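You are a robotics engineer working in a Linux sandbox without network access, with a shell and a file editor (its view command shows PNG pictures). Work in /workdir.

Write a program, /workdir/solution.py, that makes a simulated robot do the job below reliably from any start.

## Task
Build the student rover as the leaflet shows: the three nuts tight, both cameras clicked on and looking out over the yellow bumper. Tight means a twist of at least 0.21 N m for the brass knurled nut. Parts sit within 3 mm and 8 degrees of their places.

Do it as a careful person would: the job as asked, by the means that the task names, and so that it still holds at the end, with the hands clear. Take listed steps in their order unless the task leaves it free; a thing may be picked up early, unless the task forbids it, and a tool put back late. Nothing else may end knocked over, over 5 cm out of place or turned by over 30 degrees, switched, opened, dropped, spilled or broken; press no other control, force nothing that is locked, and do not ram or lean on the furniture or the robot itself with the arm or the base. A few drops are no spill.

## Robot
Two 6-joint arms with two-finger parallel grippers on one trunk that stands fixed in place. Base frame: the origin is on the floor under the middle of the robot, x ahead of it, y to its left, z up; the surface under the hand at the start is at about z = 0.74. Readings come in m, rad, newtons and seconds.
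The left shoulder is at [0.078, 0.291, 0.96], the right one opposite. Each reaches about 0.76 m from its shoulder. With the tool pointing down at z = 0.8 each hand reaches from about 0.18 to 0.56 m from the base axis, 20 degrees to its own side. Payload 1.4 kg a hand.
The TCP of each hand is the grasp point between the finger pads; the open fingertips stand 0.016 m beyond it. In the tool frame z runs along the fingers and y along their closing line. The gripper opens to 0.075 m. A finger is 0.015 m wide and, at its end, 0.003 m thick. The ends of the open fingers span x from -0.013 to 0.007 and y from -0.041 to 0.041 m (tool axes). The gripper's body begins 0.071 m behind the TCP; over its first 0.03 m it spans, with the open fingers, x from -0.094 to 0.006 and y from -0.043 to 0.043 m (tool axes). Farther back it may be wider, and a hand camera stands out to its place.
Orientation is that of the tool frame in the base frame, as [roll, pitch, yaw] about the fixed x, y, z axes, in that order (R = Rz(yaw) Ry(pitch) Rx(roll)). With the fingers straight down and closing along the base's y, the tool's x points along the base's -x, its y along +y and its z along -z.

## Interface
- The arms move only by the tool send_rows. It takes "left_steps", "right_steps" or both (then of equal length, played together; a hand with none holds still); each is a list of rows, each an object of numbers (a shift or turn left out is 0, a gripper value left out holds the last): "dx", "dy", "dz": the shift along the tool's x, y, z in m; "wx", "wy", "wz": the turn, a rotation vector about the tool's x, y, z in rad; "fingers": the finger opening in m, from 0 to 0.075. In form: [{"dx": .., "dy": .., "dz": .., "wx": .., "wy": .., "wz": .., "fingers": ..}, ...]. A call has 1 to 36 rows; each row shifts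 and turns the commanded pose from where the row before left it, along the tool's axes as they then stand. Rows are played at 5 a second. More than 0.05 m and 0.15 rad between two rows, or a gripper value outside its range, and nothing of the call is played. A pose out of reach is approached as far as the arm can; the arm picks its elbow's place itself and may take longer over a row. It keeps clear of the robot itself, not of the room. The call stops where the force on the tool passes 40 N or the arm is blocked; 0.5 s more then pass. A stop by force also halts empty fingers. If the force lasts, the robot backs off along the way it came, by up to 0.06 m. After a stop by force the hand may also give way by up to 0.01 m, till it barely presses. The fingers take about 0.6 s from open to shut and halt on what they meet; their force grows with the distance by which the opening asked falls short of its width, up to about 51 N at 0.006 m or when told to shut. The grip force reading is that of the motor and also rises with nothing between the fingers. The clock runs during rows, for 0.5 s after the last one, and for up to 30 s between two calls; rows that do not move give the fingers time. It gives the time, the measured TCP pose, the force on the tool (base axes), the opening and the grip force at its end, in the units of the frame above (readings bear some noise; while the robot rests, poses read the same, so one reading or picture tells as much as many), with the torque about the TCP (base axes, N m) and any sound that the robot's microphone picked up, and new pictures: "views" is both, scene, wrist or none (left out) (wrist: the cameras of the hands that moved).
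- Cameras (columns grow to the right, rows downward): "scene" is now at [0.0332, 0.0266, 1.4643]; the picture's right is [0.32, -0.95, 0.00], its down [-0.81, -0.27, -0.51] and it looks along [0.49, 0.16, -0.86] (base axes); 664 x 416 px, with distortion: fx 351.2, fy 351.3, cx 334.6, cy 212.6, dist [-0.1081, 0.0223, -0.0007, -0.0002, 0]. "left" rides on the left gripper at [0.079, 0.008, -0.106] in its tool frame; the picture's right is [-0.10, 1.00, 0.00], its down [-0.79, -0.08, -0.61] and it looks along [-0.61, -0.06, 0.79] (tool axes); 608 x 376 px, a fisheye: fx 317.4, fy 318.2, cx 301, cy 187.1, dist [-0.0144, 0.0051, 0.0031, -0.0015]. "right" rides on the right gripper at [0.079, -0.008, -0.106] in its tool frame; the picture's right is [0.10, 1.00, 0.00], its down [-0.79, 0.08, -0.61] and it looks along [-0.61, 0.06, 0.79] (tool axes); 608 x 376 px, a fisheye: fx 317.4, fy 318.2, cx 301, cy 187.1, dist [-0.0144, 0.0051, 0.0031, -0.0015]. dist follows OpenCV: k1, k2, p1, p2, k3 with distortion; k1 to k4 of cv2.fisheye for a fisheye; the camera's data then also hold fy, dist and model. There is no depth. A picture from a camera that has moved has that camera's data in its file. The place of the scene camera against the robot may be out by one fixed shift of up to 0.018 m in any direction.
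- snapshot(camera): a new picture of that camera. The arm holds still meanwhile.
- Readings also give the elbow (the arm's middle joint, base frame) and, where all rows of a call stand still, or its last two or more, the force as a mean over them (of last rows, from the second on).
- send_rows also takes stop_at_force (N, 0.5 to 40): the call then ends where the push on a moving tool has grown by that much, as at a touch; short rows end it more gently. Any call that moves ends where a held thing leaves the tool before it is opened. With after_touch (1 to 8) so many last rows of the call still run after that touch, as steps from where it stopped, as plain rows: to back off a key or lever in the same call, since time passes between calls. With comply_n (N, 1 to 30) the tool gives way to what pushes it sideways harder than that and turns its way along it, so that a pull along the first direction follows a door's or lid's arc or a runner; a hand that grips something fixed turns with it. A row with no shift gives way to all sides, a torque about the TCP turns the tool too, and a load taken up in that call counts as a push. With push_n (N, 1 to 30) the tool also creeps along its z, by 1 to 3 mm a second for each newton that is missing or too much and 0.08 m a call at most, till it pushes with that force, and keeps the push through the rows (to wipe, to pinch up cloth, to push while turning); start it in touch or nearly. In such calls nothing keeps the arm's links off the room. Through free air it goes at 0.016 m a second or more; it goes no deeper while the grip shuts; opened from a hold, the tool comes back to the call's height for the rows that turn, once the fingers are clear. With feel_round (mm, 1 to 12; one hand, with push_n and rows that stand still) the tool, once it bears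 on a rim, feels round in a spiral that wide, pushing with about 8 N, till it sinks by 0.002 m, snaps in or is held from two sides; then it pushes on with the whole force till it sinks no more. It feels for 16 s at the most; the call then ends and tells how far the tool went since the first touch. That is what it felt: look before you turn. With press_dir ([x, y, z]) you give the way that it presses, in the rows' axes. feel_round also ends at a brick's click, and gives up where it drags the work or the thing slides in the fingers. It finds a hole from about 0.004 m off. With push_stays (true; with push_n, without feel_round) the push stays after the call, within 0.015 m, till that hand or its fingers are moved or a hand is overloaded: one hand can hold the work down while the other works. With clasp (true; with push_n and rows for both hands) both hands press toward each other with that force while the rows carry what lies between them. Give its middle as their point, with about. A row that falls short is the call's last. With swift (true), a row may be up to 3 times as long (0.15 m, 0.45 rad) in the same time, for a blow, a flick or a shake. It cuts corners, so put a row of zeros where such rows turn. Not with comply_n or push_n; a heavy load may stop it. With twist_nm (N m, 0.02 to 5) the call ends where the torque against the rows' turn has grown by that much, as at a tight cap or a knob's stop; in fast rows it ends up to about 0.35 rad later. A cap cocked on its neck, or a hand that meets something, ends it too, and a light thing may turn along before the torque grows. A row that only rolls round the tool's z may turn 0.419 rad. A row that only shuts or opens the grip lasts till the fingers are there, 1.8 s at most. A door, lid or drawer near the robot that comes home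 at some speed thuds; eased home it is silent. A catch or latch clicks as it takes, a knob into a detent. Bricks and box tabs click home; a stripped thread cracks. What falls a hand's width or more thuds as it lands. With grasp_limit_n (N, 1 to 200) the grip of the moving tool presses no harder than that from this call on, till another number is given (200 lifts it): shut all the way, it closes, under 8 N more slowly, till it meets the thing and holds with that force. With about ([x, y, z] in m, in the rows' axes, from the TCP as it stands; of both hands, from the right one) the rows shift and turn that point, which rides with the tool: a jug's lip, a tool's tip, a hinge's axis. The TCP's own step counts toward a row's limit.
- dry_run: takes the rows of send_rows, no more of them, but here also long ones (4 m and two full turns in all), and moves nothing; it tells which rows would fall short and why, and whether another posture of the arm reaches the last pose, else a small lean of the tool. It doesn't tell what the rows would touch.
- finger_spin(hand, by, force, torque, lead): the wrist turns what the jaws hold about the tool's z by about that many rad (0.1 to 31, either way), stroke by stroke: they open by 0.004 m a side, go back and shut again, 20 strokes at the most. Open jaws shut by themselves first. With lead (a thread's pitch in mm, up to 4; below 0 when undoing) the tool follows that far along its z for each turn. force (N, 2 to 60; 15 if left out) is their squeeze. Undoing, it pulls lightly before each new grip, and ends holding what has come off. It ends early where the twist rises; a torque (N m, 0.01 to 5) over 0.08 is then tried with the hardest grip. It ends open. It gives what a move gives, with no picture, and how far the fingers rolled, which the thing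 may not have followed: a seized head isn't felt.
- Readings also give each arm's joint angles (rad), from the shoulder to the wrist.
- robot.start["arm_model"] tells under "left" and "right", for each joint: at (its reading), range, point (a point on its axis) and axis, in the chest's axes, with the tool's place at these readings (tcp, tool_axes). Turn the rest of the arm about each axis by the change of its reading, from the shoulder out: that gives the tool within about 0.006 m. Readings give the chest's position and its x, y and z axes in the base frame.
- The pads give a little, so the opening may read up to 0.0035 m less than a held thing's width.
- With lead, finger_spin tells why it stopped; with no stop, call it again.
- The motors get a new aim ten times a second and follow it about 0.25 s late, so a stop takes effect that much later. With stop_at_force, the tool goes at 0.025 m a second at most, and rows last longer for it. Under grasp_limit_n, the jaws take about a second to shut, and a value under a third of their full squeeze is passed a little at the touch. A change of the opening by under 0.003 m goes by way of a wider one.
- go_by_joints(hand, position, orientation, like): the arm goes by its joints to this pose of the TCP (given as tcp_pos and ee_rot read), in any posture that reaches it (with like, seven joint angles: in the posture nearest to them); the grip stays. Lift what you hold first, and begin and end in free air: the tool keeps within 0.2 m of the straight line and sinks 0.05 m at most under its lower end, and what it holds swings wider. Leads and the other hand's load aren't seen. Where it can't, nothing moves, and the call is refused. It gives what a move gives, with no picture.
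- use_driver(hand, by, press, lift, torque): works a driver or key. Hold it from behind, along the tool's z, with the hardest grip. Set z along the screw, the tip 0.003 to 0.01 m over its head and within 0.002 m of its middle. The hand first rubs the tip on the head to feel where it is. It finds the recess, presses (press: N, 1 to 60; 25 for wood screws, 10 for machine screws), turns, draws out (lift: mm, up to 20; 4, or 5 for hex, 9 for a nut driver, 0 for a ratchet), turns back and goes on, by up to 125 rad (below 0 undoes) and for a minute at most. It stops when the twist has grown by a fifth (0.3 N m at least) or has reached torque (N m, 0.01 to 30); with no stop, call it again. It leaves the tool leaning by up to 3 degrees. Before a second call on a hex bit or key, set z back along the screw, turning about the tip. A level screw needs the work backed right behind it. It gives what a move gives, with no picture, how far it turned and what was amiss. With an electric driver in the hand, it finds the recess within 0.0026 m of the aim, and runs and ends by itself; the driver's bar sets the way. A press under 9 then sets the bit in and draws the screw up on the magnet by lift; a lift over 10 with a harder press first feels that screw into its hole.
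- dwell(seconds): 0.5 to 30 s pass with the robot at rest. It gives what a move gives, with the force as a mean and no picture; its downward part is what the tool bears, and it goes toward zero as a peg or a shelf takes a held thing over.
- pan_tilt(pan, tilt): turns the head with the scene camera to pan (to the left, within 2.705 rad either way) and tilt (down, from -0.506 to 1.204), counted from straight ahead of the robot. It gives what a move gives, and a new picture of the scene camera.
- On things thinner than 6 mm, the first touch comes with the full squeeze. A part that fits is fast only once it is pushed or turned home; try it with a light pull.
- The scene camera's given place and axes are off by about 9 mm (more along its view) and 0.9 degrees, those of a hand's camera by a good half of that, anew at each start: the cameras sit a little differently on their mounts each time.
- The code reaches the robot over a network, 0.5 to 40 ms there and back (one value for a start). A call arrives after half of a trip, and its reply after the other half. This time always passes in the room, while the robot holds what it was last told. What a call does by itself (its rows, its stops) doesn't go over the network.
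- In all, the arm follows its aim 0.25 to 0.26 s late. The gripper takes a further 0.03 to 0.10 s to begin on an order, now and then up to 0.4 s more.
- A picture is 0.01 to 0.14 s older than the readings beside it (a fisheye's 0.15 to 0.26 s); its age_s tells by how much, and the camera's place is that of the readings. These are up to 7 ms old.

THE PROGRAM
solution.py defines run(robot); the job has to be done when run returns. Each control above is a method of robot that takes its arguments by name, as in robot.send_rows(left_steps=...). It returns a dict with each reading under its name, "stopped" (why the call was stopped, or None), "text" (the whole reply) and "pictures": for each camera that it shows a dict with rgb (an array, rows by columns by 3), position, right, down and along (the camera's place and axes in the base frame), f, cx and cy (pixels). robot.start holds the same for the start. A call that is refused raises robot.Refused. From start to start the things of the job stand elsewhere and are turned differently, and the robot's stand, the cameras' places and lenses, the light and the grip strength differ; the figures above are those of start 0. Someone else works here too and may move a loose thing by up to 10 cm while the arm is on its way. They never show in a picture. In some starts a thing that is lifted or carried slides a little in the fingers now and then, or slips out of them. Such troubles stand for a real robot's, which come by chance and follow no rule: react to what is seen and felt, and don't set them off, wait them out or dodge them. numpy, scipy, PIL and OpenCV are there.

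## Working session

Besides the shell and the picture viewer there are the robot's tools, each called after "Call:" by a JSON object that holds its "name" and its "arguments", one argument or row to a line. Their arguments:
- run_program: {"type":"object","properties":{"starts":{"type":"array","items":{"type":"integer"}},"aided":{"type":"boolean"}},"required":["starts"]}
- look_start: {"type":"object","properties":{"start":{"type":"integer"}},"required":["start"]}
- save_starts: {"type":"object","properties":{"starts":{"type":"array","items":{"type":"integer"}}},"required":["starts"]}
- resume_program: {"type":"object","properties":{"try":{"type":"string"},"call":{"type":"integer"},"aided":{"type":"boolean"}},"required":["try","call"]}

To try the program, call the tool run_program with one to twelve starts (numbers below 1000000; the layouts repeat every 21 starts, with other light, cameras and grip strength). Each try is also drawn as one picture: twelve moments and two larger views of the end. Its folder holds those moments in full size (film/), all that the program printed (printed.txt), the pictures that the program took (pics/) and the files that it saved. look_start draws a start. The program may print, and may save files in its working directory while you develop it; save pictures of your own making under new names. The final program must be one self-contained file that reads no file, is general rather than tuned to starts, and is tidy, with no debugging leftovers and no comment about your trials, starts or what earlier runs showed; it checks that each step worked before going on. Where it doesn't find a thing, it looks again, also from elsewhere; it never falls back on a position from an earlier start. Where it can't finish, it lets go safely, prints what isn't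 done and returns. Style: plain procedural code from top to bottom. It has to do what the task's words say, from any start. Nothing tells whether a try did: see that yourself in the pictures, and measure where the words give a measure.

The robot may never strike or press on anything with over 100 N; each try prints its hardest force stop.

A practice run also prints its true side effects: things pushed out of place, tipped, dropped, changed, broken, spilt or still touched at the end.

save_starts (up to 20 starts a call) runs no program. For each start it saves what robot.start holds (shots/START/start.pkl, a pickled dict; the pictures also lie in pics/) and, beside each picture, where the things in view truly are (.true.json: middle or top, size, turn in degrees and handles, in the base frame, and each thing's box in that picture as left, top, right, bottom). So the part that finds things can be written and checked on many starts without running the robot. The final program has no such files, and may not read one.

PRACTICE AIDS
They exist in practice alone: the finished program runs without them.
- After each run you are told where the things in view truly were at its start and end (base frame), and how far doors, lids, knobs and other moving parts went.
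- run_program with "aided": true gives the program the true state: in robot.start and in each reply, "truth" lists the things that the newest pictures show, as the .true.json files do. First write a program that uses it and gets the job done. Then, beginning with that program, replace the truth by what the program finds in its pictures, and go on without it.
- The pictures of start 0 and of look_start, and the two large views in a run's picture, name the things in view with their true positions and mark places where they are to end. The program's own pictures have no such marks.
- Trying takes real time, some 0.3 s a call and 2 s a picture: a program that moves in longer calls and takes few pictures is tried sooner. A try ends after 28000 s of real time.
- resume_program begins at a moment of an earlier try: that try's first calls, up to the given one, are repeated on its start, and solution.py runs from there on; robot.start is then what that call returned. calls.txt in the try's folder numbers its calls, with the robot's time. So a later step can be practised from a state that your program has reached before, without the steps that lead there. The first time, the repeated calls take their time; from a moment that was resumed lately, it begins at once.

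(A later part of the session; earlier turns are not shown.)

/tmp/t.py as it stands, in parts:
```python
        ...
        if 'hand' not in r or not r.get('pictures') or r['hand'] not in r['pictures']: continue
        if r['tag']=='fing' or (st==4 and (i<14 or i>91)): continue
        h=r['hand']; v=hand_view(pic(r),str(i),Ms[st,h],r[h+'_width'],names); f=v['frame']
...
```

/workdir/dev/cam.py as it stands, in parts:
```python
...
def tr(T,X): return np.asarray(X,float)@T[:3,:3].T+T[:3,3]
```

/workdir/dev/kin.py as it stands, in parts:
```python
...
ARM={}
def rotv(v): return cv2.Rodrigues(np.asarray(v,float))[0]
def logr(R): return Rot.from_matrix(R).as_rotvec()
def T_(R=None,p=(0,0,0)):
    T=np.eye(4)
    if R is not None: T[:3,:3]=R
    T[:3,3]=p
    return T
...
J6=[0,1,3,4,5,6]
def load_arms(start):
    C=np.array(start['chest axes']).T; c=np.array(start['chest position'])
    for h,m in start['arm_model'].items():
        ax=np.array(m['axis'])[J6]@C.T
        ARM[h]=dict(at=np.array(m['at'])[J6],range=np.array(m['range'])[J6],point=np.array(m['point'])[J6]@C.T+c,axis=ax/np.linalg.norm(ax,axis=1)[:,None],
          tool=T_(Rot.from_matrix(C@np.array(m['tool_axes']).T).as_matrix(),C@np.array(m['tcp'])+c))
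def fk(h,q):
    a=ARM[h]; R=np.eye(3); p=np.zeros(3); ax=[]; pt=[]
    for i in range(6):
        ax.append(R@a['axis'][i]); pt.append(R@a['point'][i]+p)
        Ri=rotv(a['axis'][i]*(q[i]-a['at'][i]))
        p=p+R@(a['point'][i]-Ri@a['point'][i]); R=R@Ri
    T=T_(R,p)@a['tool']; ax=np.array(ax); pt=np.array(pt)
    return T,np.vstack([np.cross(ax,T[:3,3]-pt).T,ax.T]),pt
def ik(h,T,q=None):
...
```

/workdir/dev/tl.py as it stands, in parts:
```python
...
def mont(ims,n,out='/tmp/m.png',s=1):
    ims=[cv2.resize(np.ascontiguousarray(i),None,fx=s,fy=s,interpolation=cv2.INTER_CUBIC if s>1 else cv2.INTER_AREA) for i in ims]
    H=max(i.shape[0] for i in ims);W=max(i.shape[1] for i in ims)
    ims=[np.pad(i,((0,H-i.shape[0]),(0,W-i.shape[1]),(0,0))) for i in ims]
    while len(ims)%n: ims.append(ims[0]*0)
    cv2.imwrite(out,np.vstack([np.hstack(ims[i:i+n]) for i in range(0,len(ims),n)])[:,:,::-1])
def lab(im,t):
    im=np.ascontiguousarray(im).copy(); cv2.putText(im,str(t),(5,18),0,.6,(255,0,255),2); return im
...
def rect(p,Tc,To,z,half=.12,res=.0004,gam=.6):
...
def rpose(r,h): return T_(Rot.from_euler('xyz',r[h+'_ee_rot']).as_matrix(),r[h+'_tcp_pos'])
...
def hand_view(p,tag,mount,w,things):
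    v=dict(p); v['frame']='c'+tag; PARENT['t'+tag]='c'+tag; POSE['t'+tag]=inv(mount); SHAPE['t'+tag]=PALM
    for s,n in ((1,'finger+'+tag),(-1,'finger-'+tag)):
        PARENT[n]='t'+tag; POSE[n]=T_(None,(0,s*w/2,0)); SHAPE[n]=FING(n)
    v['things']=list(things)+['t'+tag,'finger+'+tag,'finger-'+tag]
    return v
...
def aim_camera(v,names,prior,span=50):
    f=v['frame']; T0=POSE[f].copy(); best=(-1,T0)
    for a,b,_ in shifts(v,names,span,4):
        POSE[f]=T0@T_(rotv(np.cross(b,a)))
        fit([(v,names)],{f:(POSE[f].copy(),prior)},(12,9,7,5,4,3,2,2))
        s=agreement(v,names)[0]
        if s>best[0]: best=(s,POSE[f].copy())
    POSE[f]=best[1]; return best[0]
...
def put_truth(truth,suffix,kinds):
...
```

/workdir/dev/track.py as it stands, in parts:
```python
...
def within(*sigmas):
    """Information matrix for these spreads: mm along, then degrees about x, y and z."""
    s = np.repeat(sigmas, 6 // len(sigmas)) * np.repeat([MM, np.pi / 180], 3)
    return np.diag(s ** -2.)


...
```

```bash
cd /workdir; sed -i "s/if r\['tag'\]=='fing' or/if r['hand']=='scene' or r['tag']=='fing' or/; s/^            print(st,h.*$//" /tmp/t.py; python3 /tmp/t.py; cat > /tmp/t2.py <<'E'
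exec(open('dev/tl.py').read())
from scipy.optimize import least_squares
O=pickle.load(open('dev/armerr.pkl','rb'))
def grav(h,q):
    T,J,p=fk(h,q); ax=J[3:].T
    ms=[(1,1.0,(p[1]+p[2])/2),(2,1.0,(p[2]+p[3])/2),(3,.5,p[4]),(5,.9,tr(T,[-.03,0,-.1]))]
    return np.array([sum(ax[j]@np.cross(c-p[j],[0,0,-9.81*m]) for k,m,c in ms if k>=j) for j in range(6)])
G={'off':(6,.06),'bt':(3,.02),'br':(3,.02),'tt':(3,.02),'tr':(3,.02),'g':(6,.01),'sc':(6,.03),'bl':(6,.01)}
def model(h,q,P,g,sg):
    z=lambda k:P.get(k,np.zeros(G[k][0]))
    return T_(rotv(z('br')),z('bt'))@fk(h,q+z('off')+z('g')*g+z('sc')*(q-[0,.7,1.4,1,1.57,0])+z('bl')*sg)[0]@T_(rotv(z('tr')),z('tt'))
for (st,h),D in O.items():
    if len(D)<6: continue
    load_arms(pickle.load(open(f'shots/{st}/start.pkl','rb')))
    print('==',st,h,len(D))
    gs=[grav(h,d[1]) for d in D]
    for ks in (['off'],['off','bt'],['off','bt','tt'],['off','bt','g'],['off','bt','sc'],['off','bt','bl'],['off','bt','tt','g','tr']):
        def un(x):
            P={};i=0
            for k in ks: P[k]=x[i:i+G[k][0]]*G[k][1]; i+=G[k][0]
            return P
        def res(x,full=False):
            P=un(x);R=[]
            for (i,q,T,C,qc),g in zip(D,gs):
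                M=model(h,q,P,g,np.clip((qc-q)/np.array([5,22,16,14,12,11])*1e3,-1,1)); R.append(np.r_[(T[:3,3]-M[:3,3])*1e3,np.degrees(logr(T[:3,:3]@M[:3,:3].T))])
            R=np.array(R)
            return R if full else np.r_[(R/[1,1,1,.3,.3,.3]).ravel(),x]
        s=least_squares(res,np.zeros(sum(G[k][0] for k in ks)),loss='soft_l1',f_scale=1.5)
        print(np.median(np.abs(res(s.x,True)),0)*1.48,{k:np.round(v*1e3,1).tolist() for k,v in un(s.x).items()})
E
python3 /tmp/t2.py
```

```text
== 4 left 44
[5.08 7.59 3.41 0.3  0.42 0.3 ] {'off': [6.5, -49.5, 62.6, -78.0, 1.5, 3.3]}
[1.79 1.11 0.89 0.22 0.4  0.32] {'off': [-4.7, -6.2, 3.9, -64.2, 1.6, -7.7], 'bt': [-14.3, -1.5, 2.1]}
[1.2  0.82 0.81 0.21 0.4  0.32] {'off': [-4.6, -4.4, 6.5, -68.2, 1.5, -7.6], 'bt': [-14.8, -1.8, -2.2], 'tt': [-0.9, 0.5, -5.5]}
[1.04 0.61 0.49 0.16 0.2  0.3 ] {'off': [-4.9, -13.8, 5.6, -64.1, 1.8, -8.1], 'bt': [-14.4, -1.6, 2.0], 'g': [-0.0, 0.9, -0.5, 15.5, 23.4, 0.5]}
[0.85 0.71 0.66 0.2  0.23 0.24] {'off': [-4.9, -11.5, -2.5, -52.5, 1.7, -8.7], 'bt': [-14.9, -1.7, -1.7], 'sc': [-1.7, 1.9, -7.8, -25.0, -19.6, -5.8]}
[1.52 0.78 0.91 0.18 0.29 0.21] {'off': [-5.1, -5.8, 1.8, -62.0, 0.7, -9.0], 'bt': [-14.2, -1.4, 2.3], 'bl': [-2.3, -3.0, -7.6, -8.8, -3.0, -3.8]}
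[1.11 0.58 0.49 0.15 0.24 0.31] {'off': [-4.3, -13.7, 7.3, -65.4, 3.0, -6.6], 'bt': [-14.6, -1.7, 0.4], 'tt': [-0.6, 0.3, -1.9], 'g': [0.0, 0.9, -0.5, 12.4, 14.5, 0.4], 'tr': [1.5, -0.2, 0.7]}
== 4 right 18
[4.86 4.57 3.79 0.4  0.56 0.33] {'off': [-32.7, 56.0, -84.5, 87.9, -35.4, -29.4]}
[1.87 1.24 3.76 0.64 0.62 0.29] {'off': [-7.3, 20.0, 17.4, 24.1, -36.1, -4.1], 'bt': [16.6, -5.0, 8.3]}
[1.2  1.81 3.79 0.69 0.64 0.26] {'off': [-4.3, 16.2, 12.7, 32.6, -36.1, -0.8], 'bt': [14.7, -3.0, 2.2], 'tt': [-1.0, -3.9, -3.5]}
[2.35 1.23 3.38 0.49 0.6  0.29] {'off': [-8.6, -78.7, 52.9, 79.7, -36.9, -5.4], 'bt': [17.0, -4.1, -10.6], 'g': [-0.0, 6.9, -14.8, 39.6, -1.1, 0.1]}
[1.92 1.54 2.06 0.56 0.59 0.28] {'off': [-2.0, 7.7, -32.5, 83.0, -36.4, -6.0], 'bt': [14.0, -5.0, -5.7], 'sc': [-13.4, 19.8, -10.7, -41.1, 2.6, -7.2]}
[1.46 1.23 3.39 0.57 0.73 0.19] {'off': [-6.2, 23.4, 4.3, 35.0, -36.7, -4.4], 'bt': [15.2, -4.9, 7.0], 'bl': [-6.1, -0.6, -1.7, -4.8, -0.7, -3.6]}
[1.78 1.48 2.9  0.48 0.44 0.36] {'off': [-3.6, -64.8, 54.1, 75.8, -24.3, -0.3], 'bt': [15.8, -0.9, -4.6], 'tt': [0.4, -3.7, 1.2], 'g': [-0.0, 6.8, -15.7, 40.8, -1.9, 0.1], 'tr': [-14.9, -4.8, 0.1]}
== 0 left 12
[0.99 2.32 1.23 0.25 0.15 0.12] {'off': [8.4, 9.3, -13.4, 23.1, 36.1, 33.1]}
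[1.07 0.87 0.98 0.15 0.11 0.13] {'off': [13.9, -15.1, 3.8, 31.9, 37.7, 38.4], 'bt': [7.0, 0.1, -3.1]}
[0.71 0.97 0.79 0.15 0.11 0.13] {'off': [13.3, -12.6, 14.2, 18.9, 37.6, 37.9], 'bt': [6.9, -0.3, -5.2], 'tt': [-1.4, 0.4, -5.4]}
[0.48 0.7  0.64 0.15 0.13 0.13] {'off': [13.7, -27.2, 14.6, 23.2, 38.0, 38.2], 'bt': [7.7, -0.2, -2.3], 'g': [0.0, 1.3, -1.0, 10.3, 4.0, 0.0]}
[0.41 0.65 0.43 0.19 0.23 0.15] {'off': [13.6, -13.8, -2.1, 39.8, 37.1, 37.9], 'bt': [7.4, -0.2, -5.3], 'sc': [-1.0, 8.3, -0.6, -14.4, 14.3, 0.1]}
[0.62 0.4  0.78 0.24 0.21 0.09] {'off': [12.3, -14.6, -2.4, 37.0, 37.0, 36.8], 'bt': [6.7, -0.4, -4.4], 'bl': [-2.4, 0.3, -0.6, -2.7, -0.3, -0.9]}
[0.63 0.77 0.59 0.16 0.13 0.12] {'off': [13.5, -22.7, 20.9, 20.0, 36.8, 34.7], 'bt': [7.5, -0.4, -2.8], 'tt': [-1.2, 0.2, -1.9], 'g': [-0.0, 1.0, -1.4, 10.2, 1.5, 0.0], 'tr': [-0.6, -3.8, -3.6]}
== 1 left 12
[0.83 1.01 0.85 0.16 0.15 0.17] {'off': [1.8, -4.9, -1.6, 5.5, 17.5, 58.9]}
[1.05 0.86 0.95 0.12 0.14 0.17] {'off': [3.5, -7.3, 0.8, 5.8, 17.9, 60.5], 'bt': [0.8, 0.5, -0.1]}
[0.49 0.71 0.91 0.13 0.15 0.18] {'off': [3.1, -3.3, 11.2, -8.8, 17.9, 60.2], 'bt': [0.7, 0.1, -2.4], 'tt': [-1.3, 0.3, -6.0]}
[0.49 0.58 0.62 0.22 0.13 0.18] {'off': [3.3, -19.0, 23.4, -5.6, 18.1, 60.3], 'bt': [1.5, 0.2, 0.7], 'g': [-0.0, 1.3, -3.2, 14.7, 3.6, 0.0]}
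[0.46 0.4  0.69 0.19 0.23 0.17] {'off': [3.1, -5.9, -6.4, 15.9, 17.4, 60.1], 'bt': [1.5, 0.2, -2.9], 'sc': [0.4, 11.0, 0.5, -16.9, 11.0, 1.2]}
[0.94 0.45 0.78 0.18 0.25 0.12] {'off': [3.0, -6.5, -6.2, 11.8, 17.5, 59.7], 'bt': [0.5, 0.3, -1.6], 'bl': [-1.8, 0.7, -0.2, -2.8, 0.5, -0.2]}
[0.46 0.48 0.64 0.13 0.12 0.17] {'off': [3.3, -13.5, 28.9, -8.3, 17.9, 55.2], 'bt': [1.3, -0.0, -0.3], 'tt': [-1.0, 0.0, -2.5], 'g': [-0.0, 1.0, -3.8, 13.4, 1.3, 0.0], 'tr': [0.4, -2.7, -5.3]}
== 3 left 12
[1.76 1.87 0.99 0.19 0.26 0.14] {'off': [-7.3, 10.1, -14.6, 26.4, -7.1, 33.4]}
[0.9  0.99 0.64 0.15 0.19 0.1 ] {'off': [1.6, -4.0, -14.3, 41.1, -5.1, 41.9], 'bt': [4.6, 2.5, -4.2]}
[0.53 0.51 0.55 0.14 0.19 0.11] {'off': [1.1, -2.2, -0.1, 25.1, -5.1, 41.4], 'bt': [4.3, 1.9, -6.7], 'tt': [-2.0, 0.2, -6.4]}
[0.47 0.62 0.46 0.12 0.1  0.11] {'off': [1.5, -10.5, -0.4, 29.7, -4.8, 41.8], 'bt': [4.9, 2.2, -2.9], 'g': [0.0, 0.7, -1.5, 12.7, 3.4, 0.0]}
[0.52 0.63 0.55 0.13 0.14 0.1 ] {'off': [1.5, -2.9, -21.7, 48.8, -5.4, 41.5], 'bt': [4.5, 2.2, -6.2], 'sc': [-1.5, 3.9, -1.2, -17.0, 8.1, 0.2]}
[0.64 0.52 0.69 0.16 0.27 0.07] {'off': [0.2, -3.3, -22.8, 48.7, -5.6, 40.5], 'bt': [4.1, 2.0, -6.1], 'bl': [-3.0, 0.4, -0.8, -3.6, -2.7, -1.6]}
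[0.49 0.41 0.54 0.1  0.14 0.12] {'off': [1.1, -11.1, 6.0, 22.1, -6.0, 37.6], 'bt': [4.7, 2.0, -4.1], 'tt': [-1.7, 0.0, -3.1], 'g': [0.0, 0.7, -0.8, 9.7, 1.5, 0.0], 'tr': [-1.3, -0.2, -3.9]}
== 6 left 7
[2.02 1.1  1.23 0.27 0.59 0.34] {'off': [-15.4, -10.6, 4.2, -4.6, -13.8, 73.3]}
[2.17 1.13 0.99 0.27 0.51 0.35] {'off': [-9.2, -5.8, 13.1, -18.7, -13.0, 79.5], 'bt': [-0.9, 2.3, 3.7]}
[2.44 1.58 0.81 0.34 0.4  0.31] {'off': [-3.7, -3.0, 30.9, -40.1, -12.3, 85.5], 'bt': [0.5, 2.4, -2.8], 'tt': [-1.7, 2.6, -11.8]}
[1.21 1.32 0.83 0.33 0.42 0.35] {'off': [-7.7, -19.0, 10.9, -20.9, -12.5, 80.9], 'bt': [-0.7, 2.7, 3.2], 'g': [0.0, 1.4, 0.8, 7.6, 3.4, 0.0]}
[1.65 1.01 0.79 0.21 0.43 0.41] {'off': [-7.7, -11.2, 8.3, -1.0, -12.9, 81.6], 'bt': [1.4, 2.9, -1.7], 'sc': [6.5, 21.8, 0.1, -13.2, 26.1, 3.4]}
[1.61 0.51 0.9  0.25 0.5  0.2 ] {'off': [0.7, -5.8, 27.2, -32.1, -11.4, 88.6], 'bt': [-0.3, 5.8, 7.0], 'bl': [-2.9, 5.1, 5.7, -5.8, -1.2, 3.9]}
[2.82 1.23 0.77 0.45 0.55 0.35] {'off': [-4.0, -8.8, 36.3, -31.2, -9.2, 78.4], 'bt': [0.9, 1.9, -2.6], 'tt': [-1.6, 2.2, -10.0], 'g': [0.0, 0.8, -2.4, 5.0, 0.4, 0.0], 'tr': [5.2, -3.9, -6.8]}
```

```bash
cd /workdir
cp /tmp/t2.py dev/armfit.py; rm -f /tmp/m.png; cat > /tmp/t.py <<'E'
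exec(open('dev/tl.py').read())
import glob
fn=glob.glob('runs/007*/log.pkl')[0]; print(fn)
L=pickle.load(open(fn,'rb'))
ims=[]
for i,r in enumerate(L):
    if isinstance(r,dict) and r.get('pictures'):
        for k,p in r['pictures'].items():
            print(i,k,r.get('tag'),r.get('left_width')); ims.append(lab(p['rgb'][::-1,::-1] if k!='scene' else p['rgb'],f'{i}{k}'))
mont(ims[:12],3)
E
python3 /tmp/t.py; sed -n 1,40p dev/e4.py
```

```text
runs/007_start1/log.pkl
3 right first 0.075
5 right hand 0.075
7 right hand 0.0
9 right hand 0.04
11 right hand 0.04
13 right hand 0.04
15 right hand 0.04
17 right hand 0.016
def run(robot):
    begin(robot); t0=time.time()
    L='left';R='right'
    def snap(c,tag):
        r=dict(robot.snapshot(camera=c)); 
        if tag=='first': print(r['text'][:300],r.keys())
        r={**S['r'],**r}; r['tag']=tag; r['hand']=c; LOG.append(r)
    go(L,T_(ori(0,20),[.38,.2,1.0]))
    go(R,T_(ori(30,40),[.38,-.15,1.06]))
    go(R,T_(ori(85,55),[.36,-.03,1.06]))
    snap(R,'first')
    for yaw,pit,p,w in ((0,20,[.36,.11,1.0],.075),(0,20,[.36,.08,1.0],0),(-30,20,[.36,.1,1.0],.04),(-85,20,[.36,.11,1.0],.04),(-85,60,[.36,.1,1.02],.04),(0,20,[.36,.2,1.0],.04),(0,20,[.36,.3,0.97],.016)):
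        go(L,T_(ori(yaw,pit),p),fingers=w,rest=4); snap(R,'hand')
    go(R,T_(ori(0,30),[.33,-.3,1.0]))
    rng=np.random.default_rng(0)
    for T0 in (T_(ori(-10,25),[.5,.22,.97]),T_(ori(-40,35),[.45,-.02,.88])):
        go(L,T_(T0[:3,:3],[*T0[:2,3],.98]));go(L,T0,tag='servo0')
        q0=ik(L,T0,joints(L))[0]
        seq=[0,0,1,2,3,4,5,6,7,8,8,7,6,5,4,3,2,1,0,-1,-2,-3,-4,-5,-6,-7,-8,-8,8,-8,0]
        for k in seq:
            go(L,fk(L,q0+k*.005*np.array([1,1,1,1,1,1]))[0],tag='servo',rest=0)
        for k in range(30):
            go(L,fk(L,q0+rng.uniform(-.035,.035,6))[0],tag='rand',rest=0)
            if k%5==0: go(L,CMD[L],tag='rand',rest=0)
    print('real',time.time()-t0)
    pickle.dump(LOG,open('log.pkl','wb'))
```

View /tmp/m.png

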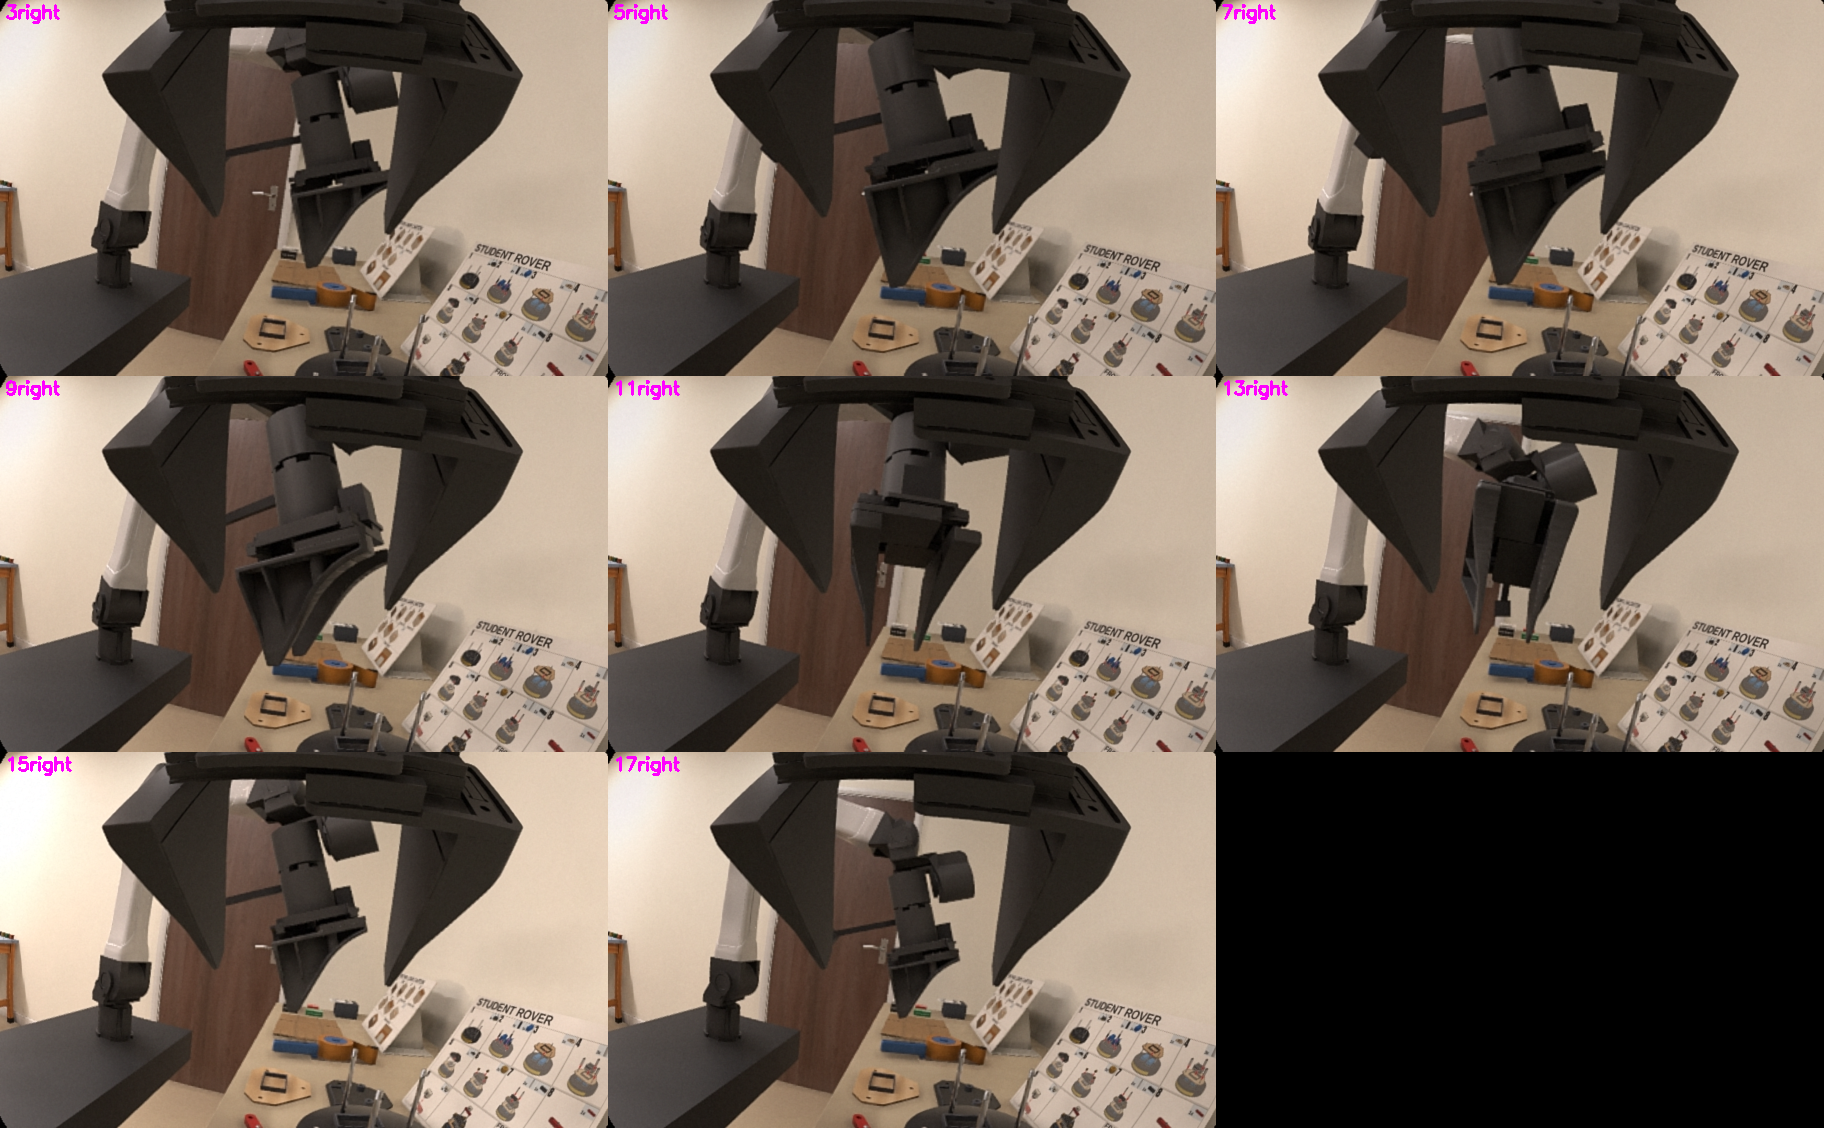

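```bash
cd /workdir; rm -f /tmp/m.png; cat > /tmp/t.py <<'E'
exec(open('dev/tl.py').read())
L=pickle.load(open('runs/007_start1/log.pkl','rb'));Ms=pickle.load(open('dev/mounts2.pkl','rb'))
S0=pickle.load(open(f'shots/1/start.pkl','rb')); load_arms(S0)
L6=pickle.load(open('runs/006_start1/log.pkl','rb'))
kinds={};names=put_truth(L6[0]['truth'],'',kinds)
r=L[17]; v=hand_view(r['pictures']['right'],'x',Ms[1,'right'],.075,names); POSE['cx']=rpose(r,'right')@Ms[1,'right']
print(aim_camera(v,names,within(5,2),50)); Tc=POSE['cx']
ims=[]
for i,ax,off in ((7,'y',-.015),(5,'y',-.05),(11,'x',-.05),(13,'x',.079)):
    r=L[i]; q=ik('left',rpose(r,'left'),np.array(r['left_joint angles'])[J6])[0]
    T=T_(None,(.0008,.0005,0))@fk('left',q+np.array([3.5,-7.3,.8,5.8,17.9,60.5])*1e-3)[0]
    # plane frame: x=-tool z (up), y = left
    R=np.array([[0,0,-1],[1,0,0],[0,-1,0]]).T if ax=='y' else np.array([[0,0,-1],[0,-1,0],[-1,0,0]]).T
    im=rect(r['pictures']['right'],Tc,T@T_(R,(0,0,-.1)),-off,.13,.0003,.5); ims.append(im)
mont(ims,2)
E
python3 /tmp/t.py
```

```text
0.7397820909963718
```

View /tmp/m.png

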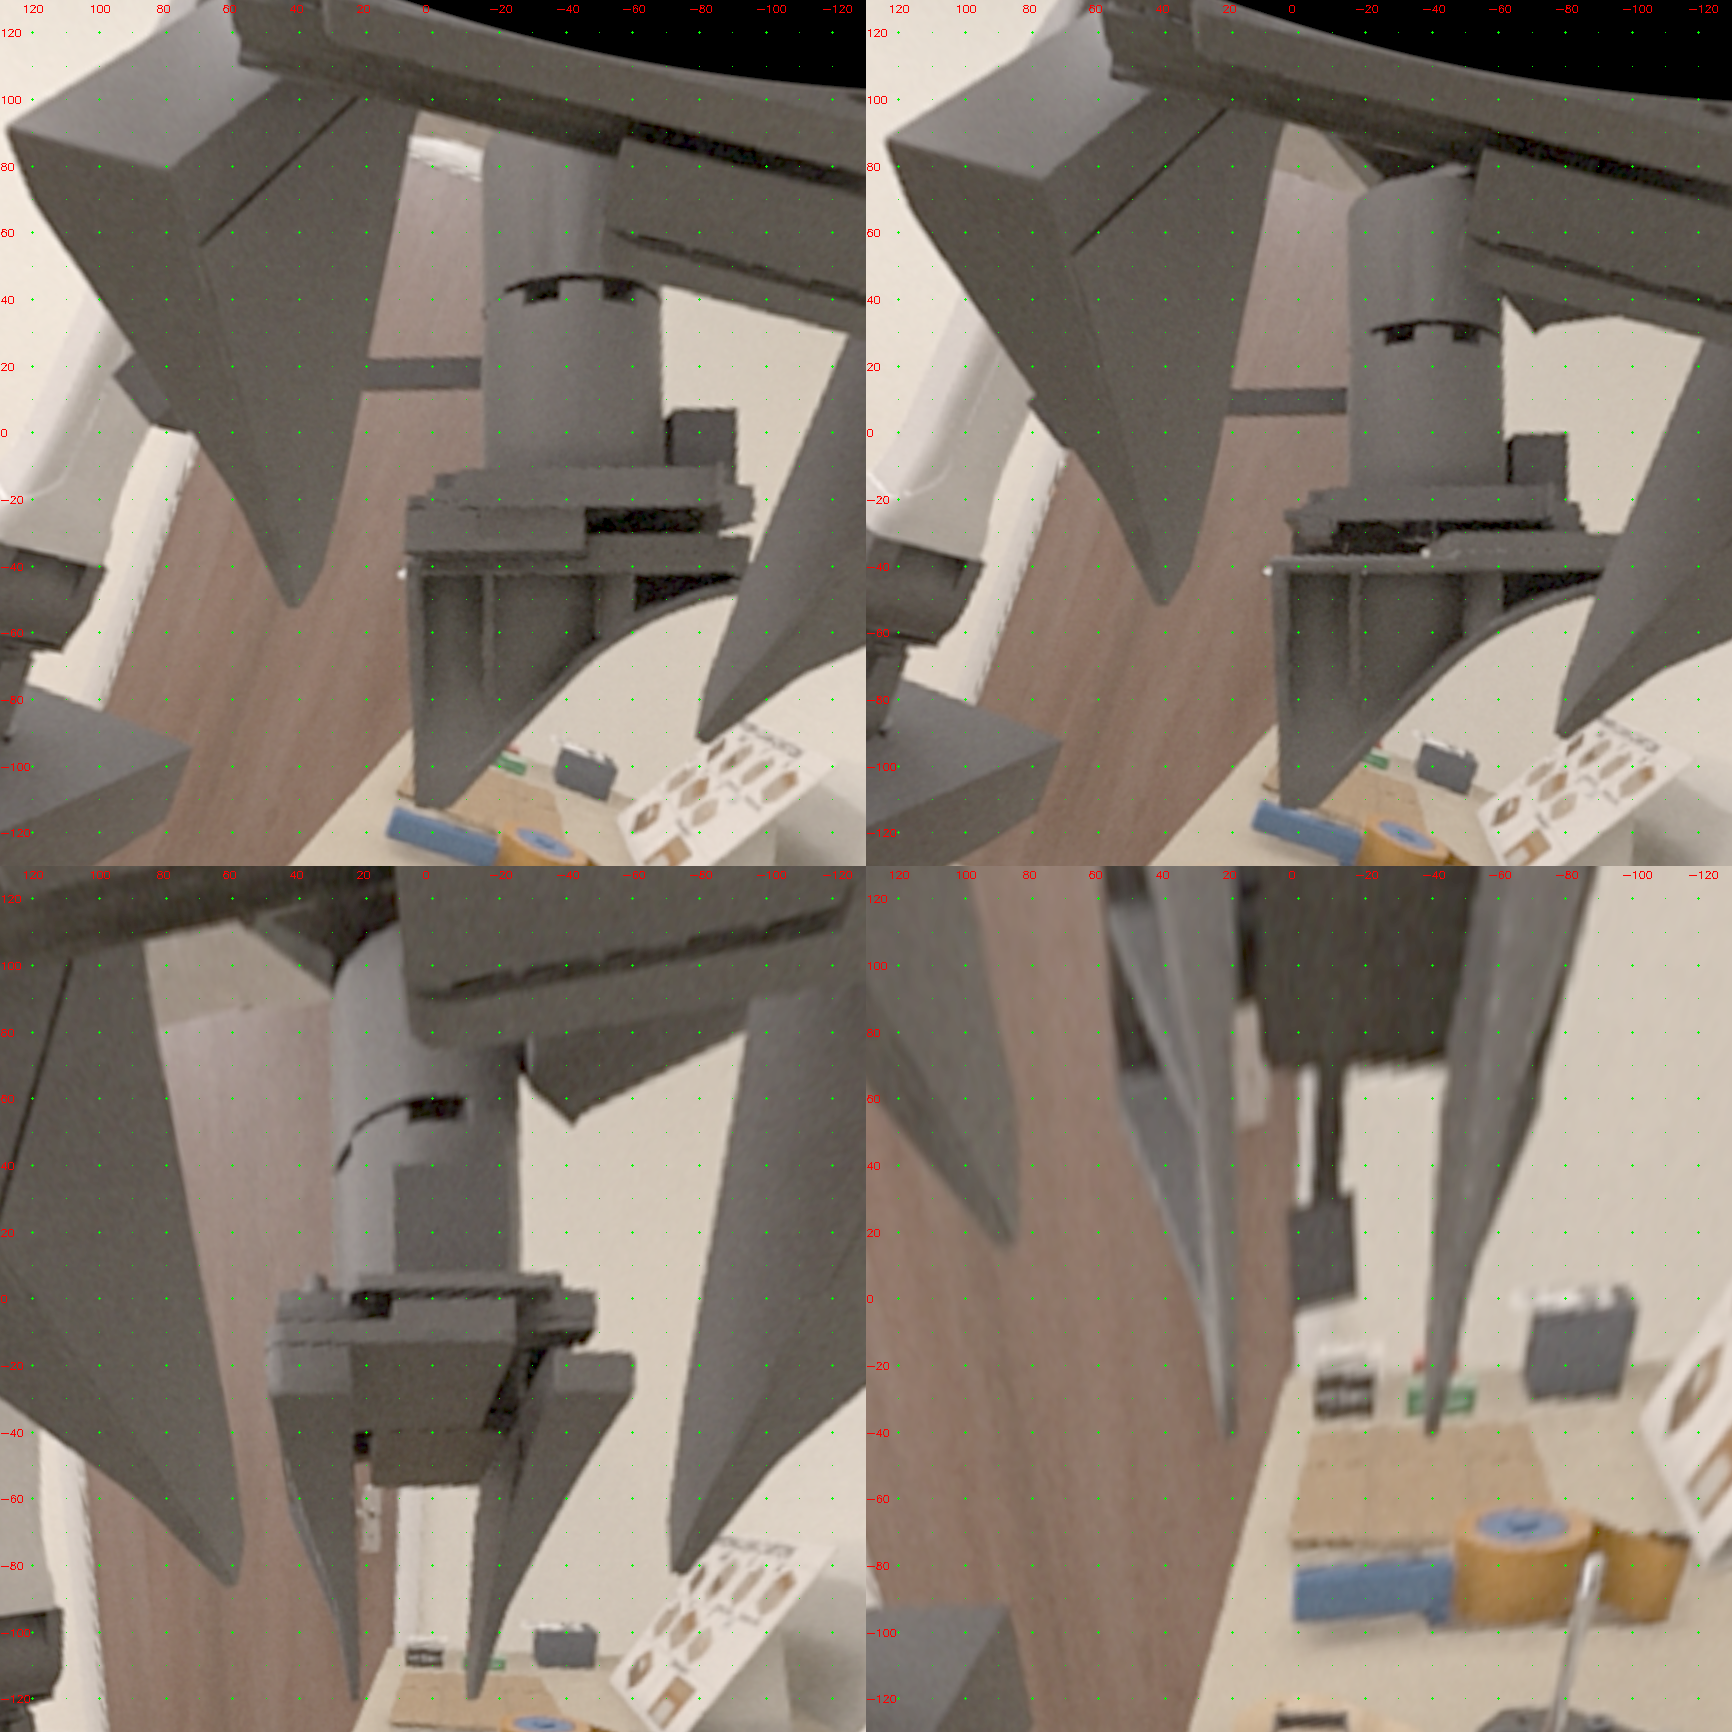

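```bash
cd /workdir
python3 - <<'E'
exec(open('dev/tl.py').read())
np.set_printoptions(precision=4)
for st in (0,5):
    S0=pickle.load(open(f'shots/{st}/start.pkl','rb')); load_arms(S0)
    print(S0['chest position'],S0['chest axes'])
    for h in ARM:
        T,J,p=fk(h,np.array([0,0,0,0,np.pi/2,0])); print(h,np.c_[p,J[3:].T,ARM[h]['range']],T[:3],sep='\n')
for st in range(21):
    S0=pickle.load(open(f'shots/{st}/start.pkl','rb')); print(S0['chest position'],S0['chest axes'][0],S0['left_tcp_pos'],S0['right_tcp_pos'],S0['head pan, tilt'])
print(S0.keys())
E
```

```text
[0.0002, 0.0, 0.96] [[1.0, -0.0004, 0.0], [0.0004, 1.0, 0.0], [0.0, 0.0, 1.0]]
left
[[ 0.0603  0.3     0.9191  0.      0.     -1.     -2.5831  3.0194]
 [ 0.0804  0.2999  0.96    0.0004  1.      0.     -1.5359  2.0595]
 [ 0.0804  0.3     1.224   0.0004  1.      0.      0.0349  3.0543]
 [ 0.0205  0.3     1.469   0.0004  1.      0.     -1.5359  1.5359]
 [-0.019   0.3     1.543  -1.      0.0004  0.0001  0.0349  3.1067]
 [ 0.0204  0.3     1.5783 -0.0001  0.     -1.     -2.0595  2.0595]]
[[ 1.      0.0004  0.0001  0.0645]
 [-0.0004  1.      0.      0.3   ]
 [-0.0001 -0.      1.      1.7093]]
right
[[ 0.0601 -0.3     0.9191  0.      0.      1.     -2.5831  3.0194]
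 [ 0.0801 -0.3     0.96    0.0004  1.      0.     -1.5359  2.0595]
 [ 0.0801 -0.3     1.224   0.0004  1.     -0.      0.0349  3.0543]
 [ 0.0201 -0.3     1.469   0.0004  1.     -0.     -1.5359  1.5359]
 [-0.0194 -0.3     1.543   1.     -0.0004 -0.0001  0.0349  3.1067]
 [ 0.0201 -0.3     1.5783  0.      0.0001  1.     -2.0595  2.0595]]
[[ 1.      0.0004  0.      0.0641]
 [-0.0004  1.      0.     -0.3   ]
 [-0.     -0.      1.      1.7093]]
[0.0, 0.0, 0.96] [[1.0, -0.0004, 0.0], [0.0004, 1.0, 0.0], [0.0, 0.0, 1.0]]
left
[[ 0.0601  0.3     0.9191  0.      0.     -1.     -2.5831  3.0194]
 [ 0.0801  0.3     0.96    0.0004  1.      0.     -1.5359  2.0595]
 [ 0.0801  0.3     1.224   0.0004  1.      0.      0.0349  3.0543]
 [ 0.0202  0.2999  1.469   0.0004  1.      0.     -1.5359  1.5359]
 [-0.0193  0.3     1.5429 -1.      0.0004 -0.0001  0.0349  3.1067]
 [ 0.0202  0.3     1.5783  0.      0.     -1.     -2.0595  2.0595]]
[[ 1.      0.0004 -0.      0.0642]
 [-0.0004  1.     -0.      0.2999]
 [ 0.      0.      1.      1.7092]]
right
[[ 0.0599 -0.3     0.9191  0.      0.      1.     -2.5831  3.0194]
 [ 0.0799 -0.3     0.96    0.0004  1.      0.     -1.5359  2.0595]
 [ 0.0799 -0.3     1.224   0.0004  1.      0.      0.0349  3.0543]
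 [ 0.02   -0.3     1.469   0.0004  1.      0.     -1.5359  1.5359]
 [-0.0195 -0.3     1.5429  1.     -0.0004  0.      0.0349  3.1067]
 [ 0.02   -0.3     1.5783 -0.0001 -0.      1.     -2.0595  2.0595]]
[[ 1.      0.0004 -0.      0.064 ]
 [-0.0004  1.     -0.     -0.3   ]
 [ 0.      0.      1.      1.7092]]
[0.0002, 0.0, 0.96] [1.0, -0.0004, 0.0] [0.2954, 0.1542, 1.008] [0.3026, -0.1371, 0.9814] [0.325, 1.031]
[-0.0001, -0.0002, 0.9601] [1.0, -0.0004, 0.0] [0.2889, 0.1667, 1.0232] [0.2607, -0.0863, 1.0172] [0.41, 1.04]
[-0.0001, -0.0, 0.96] [1.0, -0.0004, 0.0] [0.3326, 0.2157, 0.9806] [0.3089, -0.1243, 0.9814] [0.515, 1.087]
[0.0, 0.0001, 0.9599] [1.0, -0.0004, 0.0] [0.3348, 0.2084, 0.9811] [0.2782, -0.4388, 0.9773] [0.438, 0.946]
[-0.0, 0.0002, 0.96] [1.0, -0.0004, 0.0] [0.2921, 0.1639, 0.9799] [0.3093, -0.1243, 0.9814] [0.319, 1.025]
[0.0, 0.0, 0.96] [1.0, -0.0004, 0.0] [0.2963, 0.1533, 0.981] [0.2471, -0.1123, 1.029] [0.417, 1.065]
[0.0001, 0.0, 0.96] [1.0, -0.0004, 0.0] [0.2469, 0.1123, 1.0306] [0.3104, -0.1155, 0.9815] [0.295, 1.007]
[-0.0002, 0.0002, 0.9598] [1.0, -0.0004, 0.0] [0.3375, 0.2036, 0.9812] [0.2552, -0.0914, 1.0275] [0.353, 1.005]
[-0.0, -0.0001, 0.9599] [1.0, -0.0004, 0.0] [0.3378, 0.207, 0.9812] [0.3003, -0.1407, 0.9811] [0.297, 1.009]
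[-0.0002, 0.0002, 0.96] [1.0, -0.0004, 0.0] [0.2966, 0.1527, 1.0213] [0.3165, -0.1025, 0.9816] [0.37, 1.031]
[0.0001, -0.0, 0.9602] [1.0, 0.0, 0.0] [0.3043, 0.1272, 1.0016] [0.2725, -0.4475, 0.9782] [0.173, 0.887]
[0.0002, 0.0, 0.96] [1.0, -0.0004, 0.0] [0.3333, 0.213, 0.9814] [0.3102, -0.134, 0.987] [0.262, 1.068]
[0.0001, 0.0, 0.9601] [1.0, 0.0, 0.0] [0.2959, 0.1534, 1.0197] [0.315, -0.1045, 0.9811] [0.426, 1.021]
[0.0, -0.0, 0.96] [1.0, -0.0004, 0.0] [0.3038, 0.1378, 0.9812] [0.2525, -0.1016, 1.0275] [0.379, 1.025]
[-0.0002, -0.0, 0.96] [1.0, -0.0004, 0.0] [0.3045, 0.1344, 0.9815] [0.3155, -0.1067, 0.9811] [0.358, 1.023]
[0.0001, -0.0001, 0.96] [1.0, -0.0004, 0.0] [0.2899, 0.1628, 0.9804] [0.3024, -0.1344, 0.9813] [0.503, 0.998]
[-0.0, 0.0, 0.96] [1.0, 0.0, 0.0] [0.2918, 0.1644, 1.0274] [0.278, -0.4367, 0.9767] [0.375, 1.058]
[-0.0001, -0.0, 0.96] [1.0, -0.0004, 0.0] [0.3383, 0.2036, 0.981] [0.2536, -0.093, 1.0201] [0.609, 0.983]
[-0.0, -0.0001, 0.9602] [1.0, -0.0004, 0.0] [0.3065, 0.127, 0.9829] [0.3076, -0.1276, 0.9812] [0.346, 1.012]
[0.0001, -0.0, 0.9601] [1.0, -0.0004, 0.0] [0.3308, 0.2153, 0.9809] [0.3059, -0.1276, 0.981] [0.309, 1.004]
[-0.0, -0.0, 0.9601] [1.0, -0.0004, 0.0] [0.2905, 0.1643, 1.0066] [0.3069, -0.1239, 0.9808] [0.248, 0.911]
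dict_keys(['stopped', 'text', 'time_s', 'left_tcp_pos', 'left_ee_rot', 'left_contact_force', 'left_ft_torque', 'left_width', 'left_gripper_force', 'left_joint angles', 'left_elbow', 'right_tcp_pos', 'right_ee_rot', 'right_contact_force', 'right_ft_torque', 'right_width', 'right_gripper_force', 'right_joint angles', 'right_elbow', 'chest position', 'chest axes', 'head pan, tilt', 'pictures', 'arm_model'])
```

```bash
mkdir -p /workdir/src; cd /workdir; cat > src/a_geom.py <<'E'
"""Builds the student rover as its leaflet shows.

The head camera finds the parts. The hand cameras measure them by fitting models of their edges, which also
calibrates the arms. Each part is then picked, lined up over its place by sight, put in and checked.
"""
import itertools
from math import acos, asin, atan2, cos, degrees, hypot, pi, radians, sin

import cv2
import numpy as np
from scipy.linalg import block_diag
from scipy.optimize import least_squares
from scipy.spatial import ConvexHull, cKDTree
from scipy.spatial.transform import Rotation

MM = 0.001
TABLE = 0.74
HANDS = ('left', 'right')
norm = np.linalg.norm


class Trouble(Exception):
    """A step did not work."""


# ---------------------------------------------------------------- poses

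def pose(R=None, p=(0, 0, 0)):
    T = np.eye(4)
    if R is not None:
        T[:3, :3] = R
    T[:3, 3] = p
    return T


def inv(T):
    return pose(T[:3, :3].T, -T[:3, :3].T @ T[:3, 3])


def carry(T, points):
    return np.asarray(points, float) @ T[:3, :3].T + T[:3, 3]


def shift(x=0, y=0, z=0):
    """A shift in mm."""
    return pose(None, (x * MM, y * MM, z * MM))


def turn(x=0, y=0, z=0):
    """A turn by a rotation vector in degrees."""
    return untwist((0, 0, 0, radians(x), radians(y), radians(z)))


def twist(T):
    return np.concatenate([T[:3, 3], Rotation.from_matrix(T[:3, :3]).as_rotvec()])


def untwist(x):
    return pose(cv2.Rodrigues(np.array(x[3:], float))[0], x[:3])


def gap(A, B):
    """Shift and turn that lead from pose A to pose B, in the base's axes."""
    return twist(pose(B[:3, :3] @ A[:3, :3].T, B[:3, 3] - A[:3, 3]))


def moved(T, x):
    return pose(untwist(x)[:3, :3] @ T[:3, :3], T[:3, 3] + x[:3])


def heading(T):
    return degrees(atan2(T[1, 0], T[0, 0]))


def lean(T):
    return degrees(acos(min(1, T[2, 2])))


def standing(x, y, yaw=0, z=TABLE):
    return pose(turn(z=yaw)[:3, :3], (x, y, z))


def pointing(yaw=0, pitch=0):
    """The tool pointing down, then swung forward by pitch toward the heading yaw."""
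    return turn(z=yaw) @ turn(y=180 - pitch)
E
cat > src/b_arm.py <<'E'


# ---------------------------------------------------------------- arm model

FOOT = {'left': np.array([.06, .3, .96]), 'right': np.array([.06, -.3, .96])}
LINKS = np.array([(0, 0, 0), (.02, 0, 0), (0, 0, .264), (-.06, 0, .245), (0, 0, .074), (0, 0, 0), (.044, 0, .1662)])
AXES = np.eye(3)[[2, 1, 1, 1, 0, 2]]
LOW, HIGH = np.array([-2.5, -1.53, .3, -1.53, -1.53, -2.05]), np.array([2.5, 2.05, 3.05, 1.53, 1.53, 2.05])
SAG = np.array([0, .9, 0, 13, 13, 0]) * 1e-3  # rad per N m of the arm's own weight
BIAS = {hand: np.zeros(9) for hand in HANDS}  # offsets of the six joints, and of the arm's foot


def links(hand, q):
    """The tool's pose, and the place and axis of each joint."""
    R, p, places, axes = np.eye(3), FOOT[hand], [], []
    for link, axis, angle in zip(LINKS, AXES, q):
        p = p + R @ link
        places.append(p)
        axes.append(R @ axis)
        R = R @ cv2.Rodrigues(axis * angle)[0]
    return pose(R, p + R @ LINKS[6]), np.array(places), np.array(axes)


def solve(hand, T):
    """Joint angles that put the read tool at T; the elbow is stretched if T is too far."""
    x, y, z = T[:3, 3] - T[:3, :3] @ LINKS[6] - FOOT[hand]
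    swing = atan2(y, x)
    R = np.array([[cos(swing), sin(swing), 0], [-sin(swing), cos(swing), 0], [0, 0, 1]]) @ T[:3, :3]
    pitch = atan2(R[0, 2], R[2, 2]) % (2 * pi)
    out, up = hypot(x, y) - LINKS[1, 0] - LINKS[4, 2] * sin(pitch), z - LINKS[4, 2] * cos(pitch)
    a, b, crank = LINKS[2, 2], hypot(*LINKS[3]), atan2(-LINKS[3, 0], LINKS[3, 2])
    bend = acos(max(-1, min(1, (out * out + up * up - a * a - b * b) / (2 * a * b))))
    shoulder = atan2(out, up) - atan2(b * sin(bend), a + b * cos(bend))
    return np.array([swing, shoulder, bend + crank, pitch - shoulder - bend - crank,
                     -asin(max(-1, min(1, R[1, 2]))), atan2(R[1, 0], R[1, 1])])


def leeway(q):
    """How far the joints are from their ends; below zero, the pose is out of reach."""
    return min((q - LOW).min(), (HIGH - q).min())


def weight_torque(hand, q):
    T, places, axes = links(hand, q)
    middles = np.array([places[1:3].mean(0), places[2:4].mean(0), places[4], carry(T, (-.03, 0, -.1))])
    borne = (np.arange(6)[:, None] <= (1, 2, 3, 5)) * np.array([9.8, 9.8, 4.9, 8.8])
    lever = borne @ middles - borne.sum(1)[:, None] * places
    return axes[:, 1] * lever[:, 0] - axes[:, 0] * lever[:, 1]


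def tool_at(hand, q):
    """Where the tool truly is at these joint readings."""
    return pose(None, BIAS[hand][6:]) @ links(hand, q + BIAS[hand][:6] + SAG * weight_torque(hand, q))[0]


def joints_for(hand, T, exact=True):
    """The joint readings at which the tool truly is at T."""
    q = solve(hand, pose(None, -BIAS[hand][6:]) @ T) - BIAS[hand][:6]
    return q - SAG * weight_torque(hand, q - SAG * weight_torque(hand, q)) if exact else q
E
cat src/a_geom.py src/b_arm.py > /tmp/t.py; cat >> /tmp/t.py <<'E'
import pickle
np.set_printoptions(suppress=True,linewidth=200,precision=2)
L=pickle.load(open('runs/005_start4/log.pkl','rb'))
for h,s in (('left',-1),('right',1)):
    E=[];Q=[];Q2=[]
    for r in L:
        if r.get('hand')!=h: continue
        j=np.array(r[h+'_joint angles'])[[0,1,3,4,5,6]]; q=(j-[0,0,0,0,pi/2,0])*[s,1,1,1,s,s]
        T=pose(Rotation.from_euler('xyz',r[h+'_ee_rot']).as_matrix(),r[h+'_tcp_pos'])
        E.append(twist(inv(links(h,q)[0])@T)*1e3); Q.append((solve(h,T)-q)*1e3); Q2.append(np.r_[j,solve(h,T)])
    print(np.mean(E,0),np.std(E,0),np.mean(Q,0),np.std(Q,0))
    Q2=np.array(Q2)
    for k in range(12):
        ps=np.arange(.0003,.003,2e-7); a=np.abs(np.exp(2j*pi*Q2[:,k,None]/ps).mean(0)); a[np.abs(.001/ps-np.round(.001/ps))<.02]=0; print(k,round(ps[a.argmax()]*1e3,4),a.max().round(2),end='; ')
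    print()
E
python3 /tmp/t.py
```

```text
[ 0.01  0.02  0.1  -0.23  0.18  0.04] [0.32 0.27 0.22 0.85 1.15 0.92] [-0.02  0.41 -0.22  0.02 -0.2  -0.02] [0.67 1.07 1.97 1.57 0.87 0.81]
0 2.3414 0.59; 1 1.7452 0.55; 2 2.3414 0.59; 3 2.3416 0.56; 4 2.3416 0.62; 5 2.3414 0.6; 6 0.6922 0.33; 7 1.7574 0.33; 8 0.8082 0.35; 9 0.4568 0.35; 10 2.0232 0.33; 11 0.5458 0.37; 
[ 0.03 -0.11  0.04  0.37 -0.03  0.14] [0.26 0.26 0.25 0.87 1.04 0.8 ] [-0.12 -0.05  0.19 -0.13  0.33  0.04] [0.49 1.16 1.89 1.4  0.76 0.84]
0 0.407 0.56; 1 1.7452 0.54; 2 0.8884 0.54; 3 2.3408 0.61; 4 2.3436 0.66; 5 1.7456 0.53; 6 2.9958 0.46; 7 0.3826 0.47; 8 0.621 0.52; 9 1.4614 0.54; 10 0.5586 0.45; 11 0.6318 0.51; 
```

```bash
cd /workdir; rm -f /tmp/m.png; cat > /tmp/t.py <<'E'
exec(open('dev/tl.py').read())
ims=[]
for st in (0,1,3,6):
    L=pickle.load(open(f'runs/006_start{st}/log.pkl','rb'))
    p=[r for r in L if r.get('tag')=='scene'][0]['pictures']['scene']
    ims.append(p['rgb'][90:350,130:530])
mont(ims,2,s=2.3)
E
python3 /tmp/t.py
```

```text
(no output)
```

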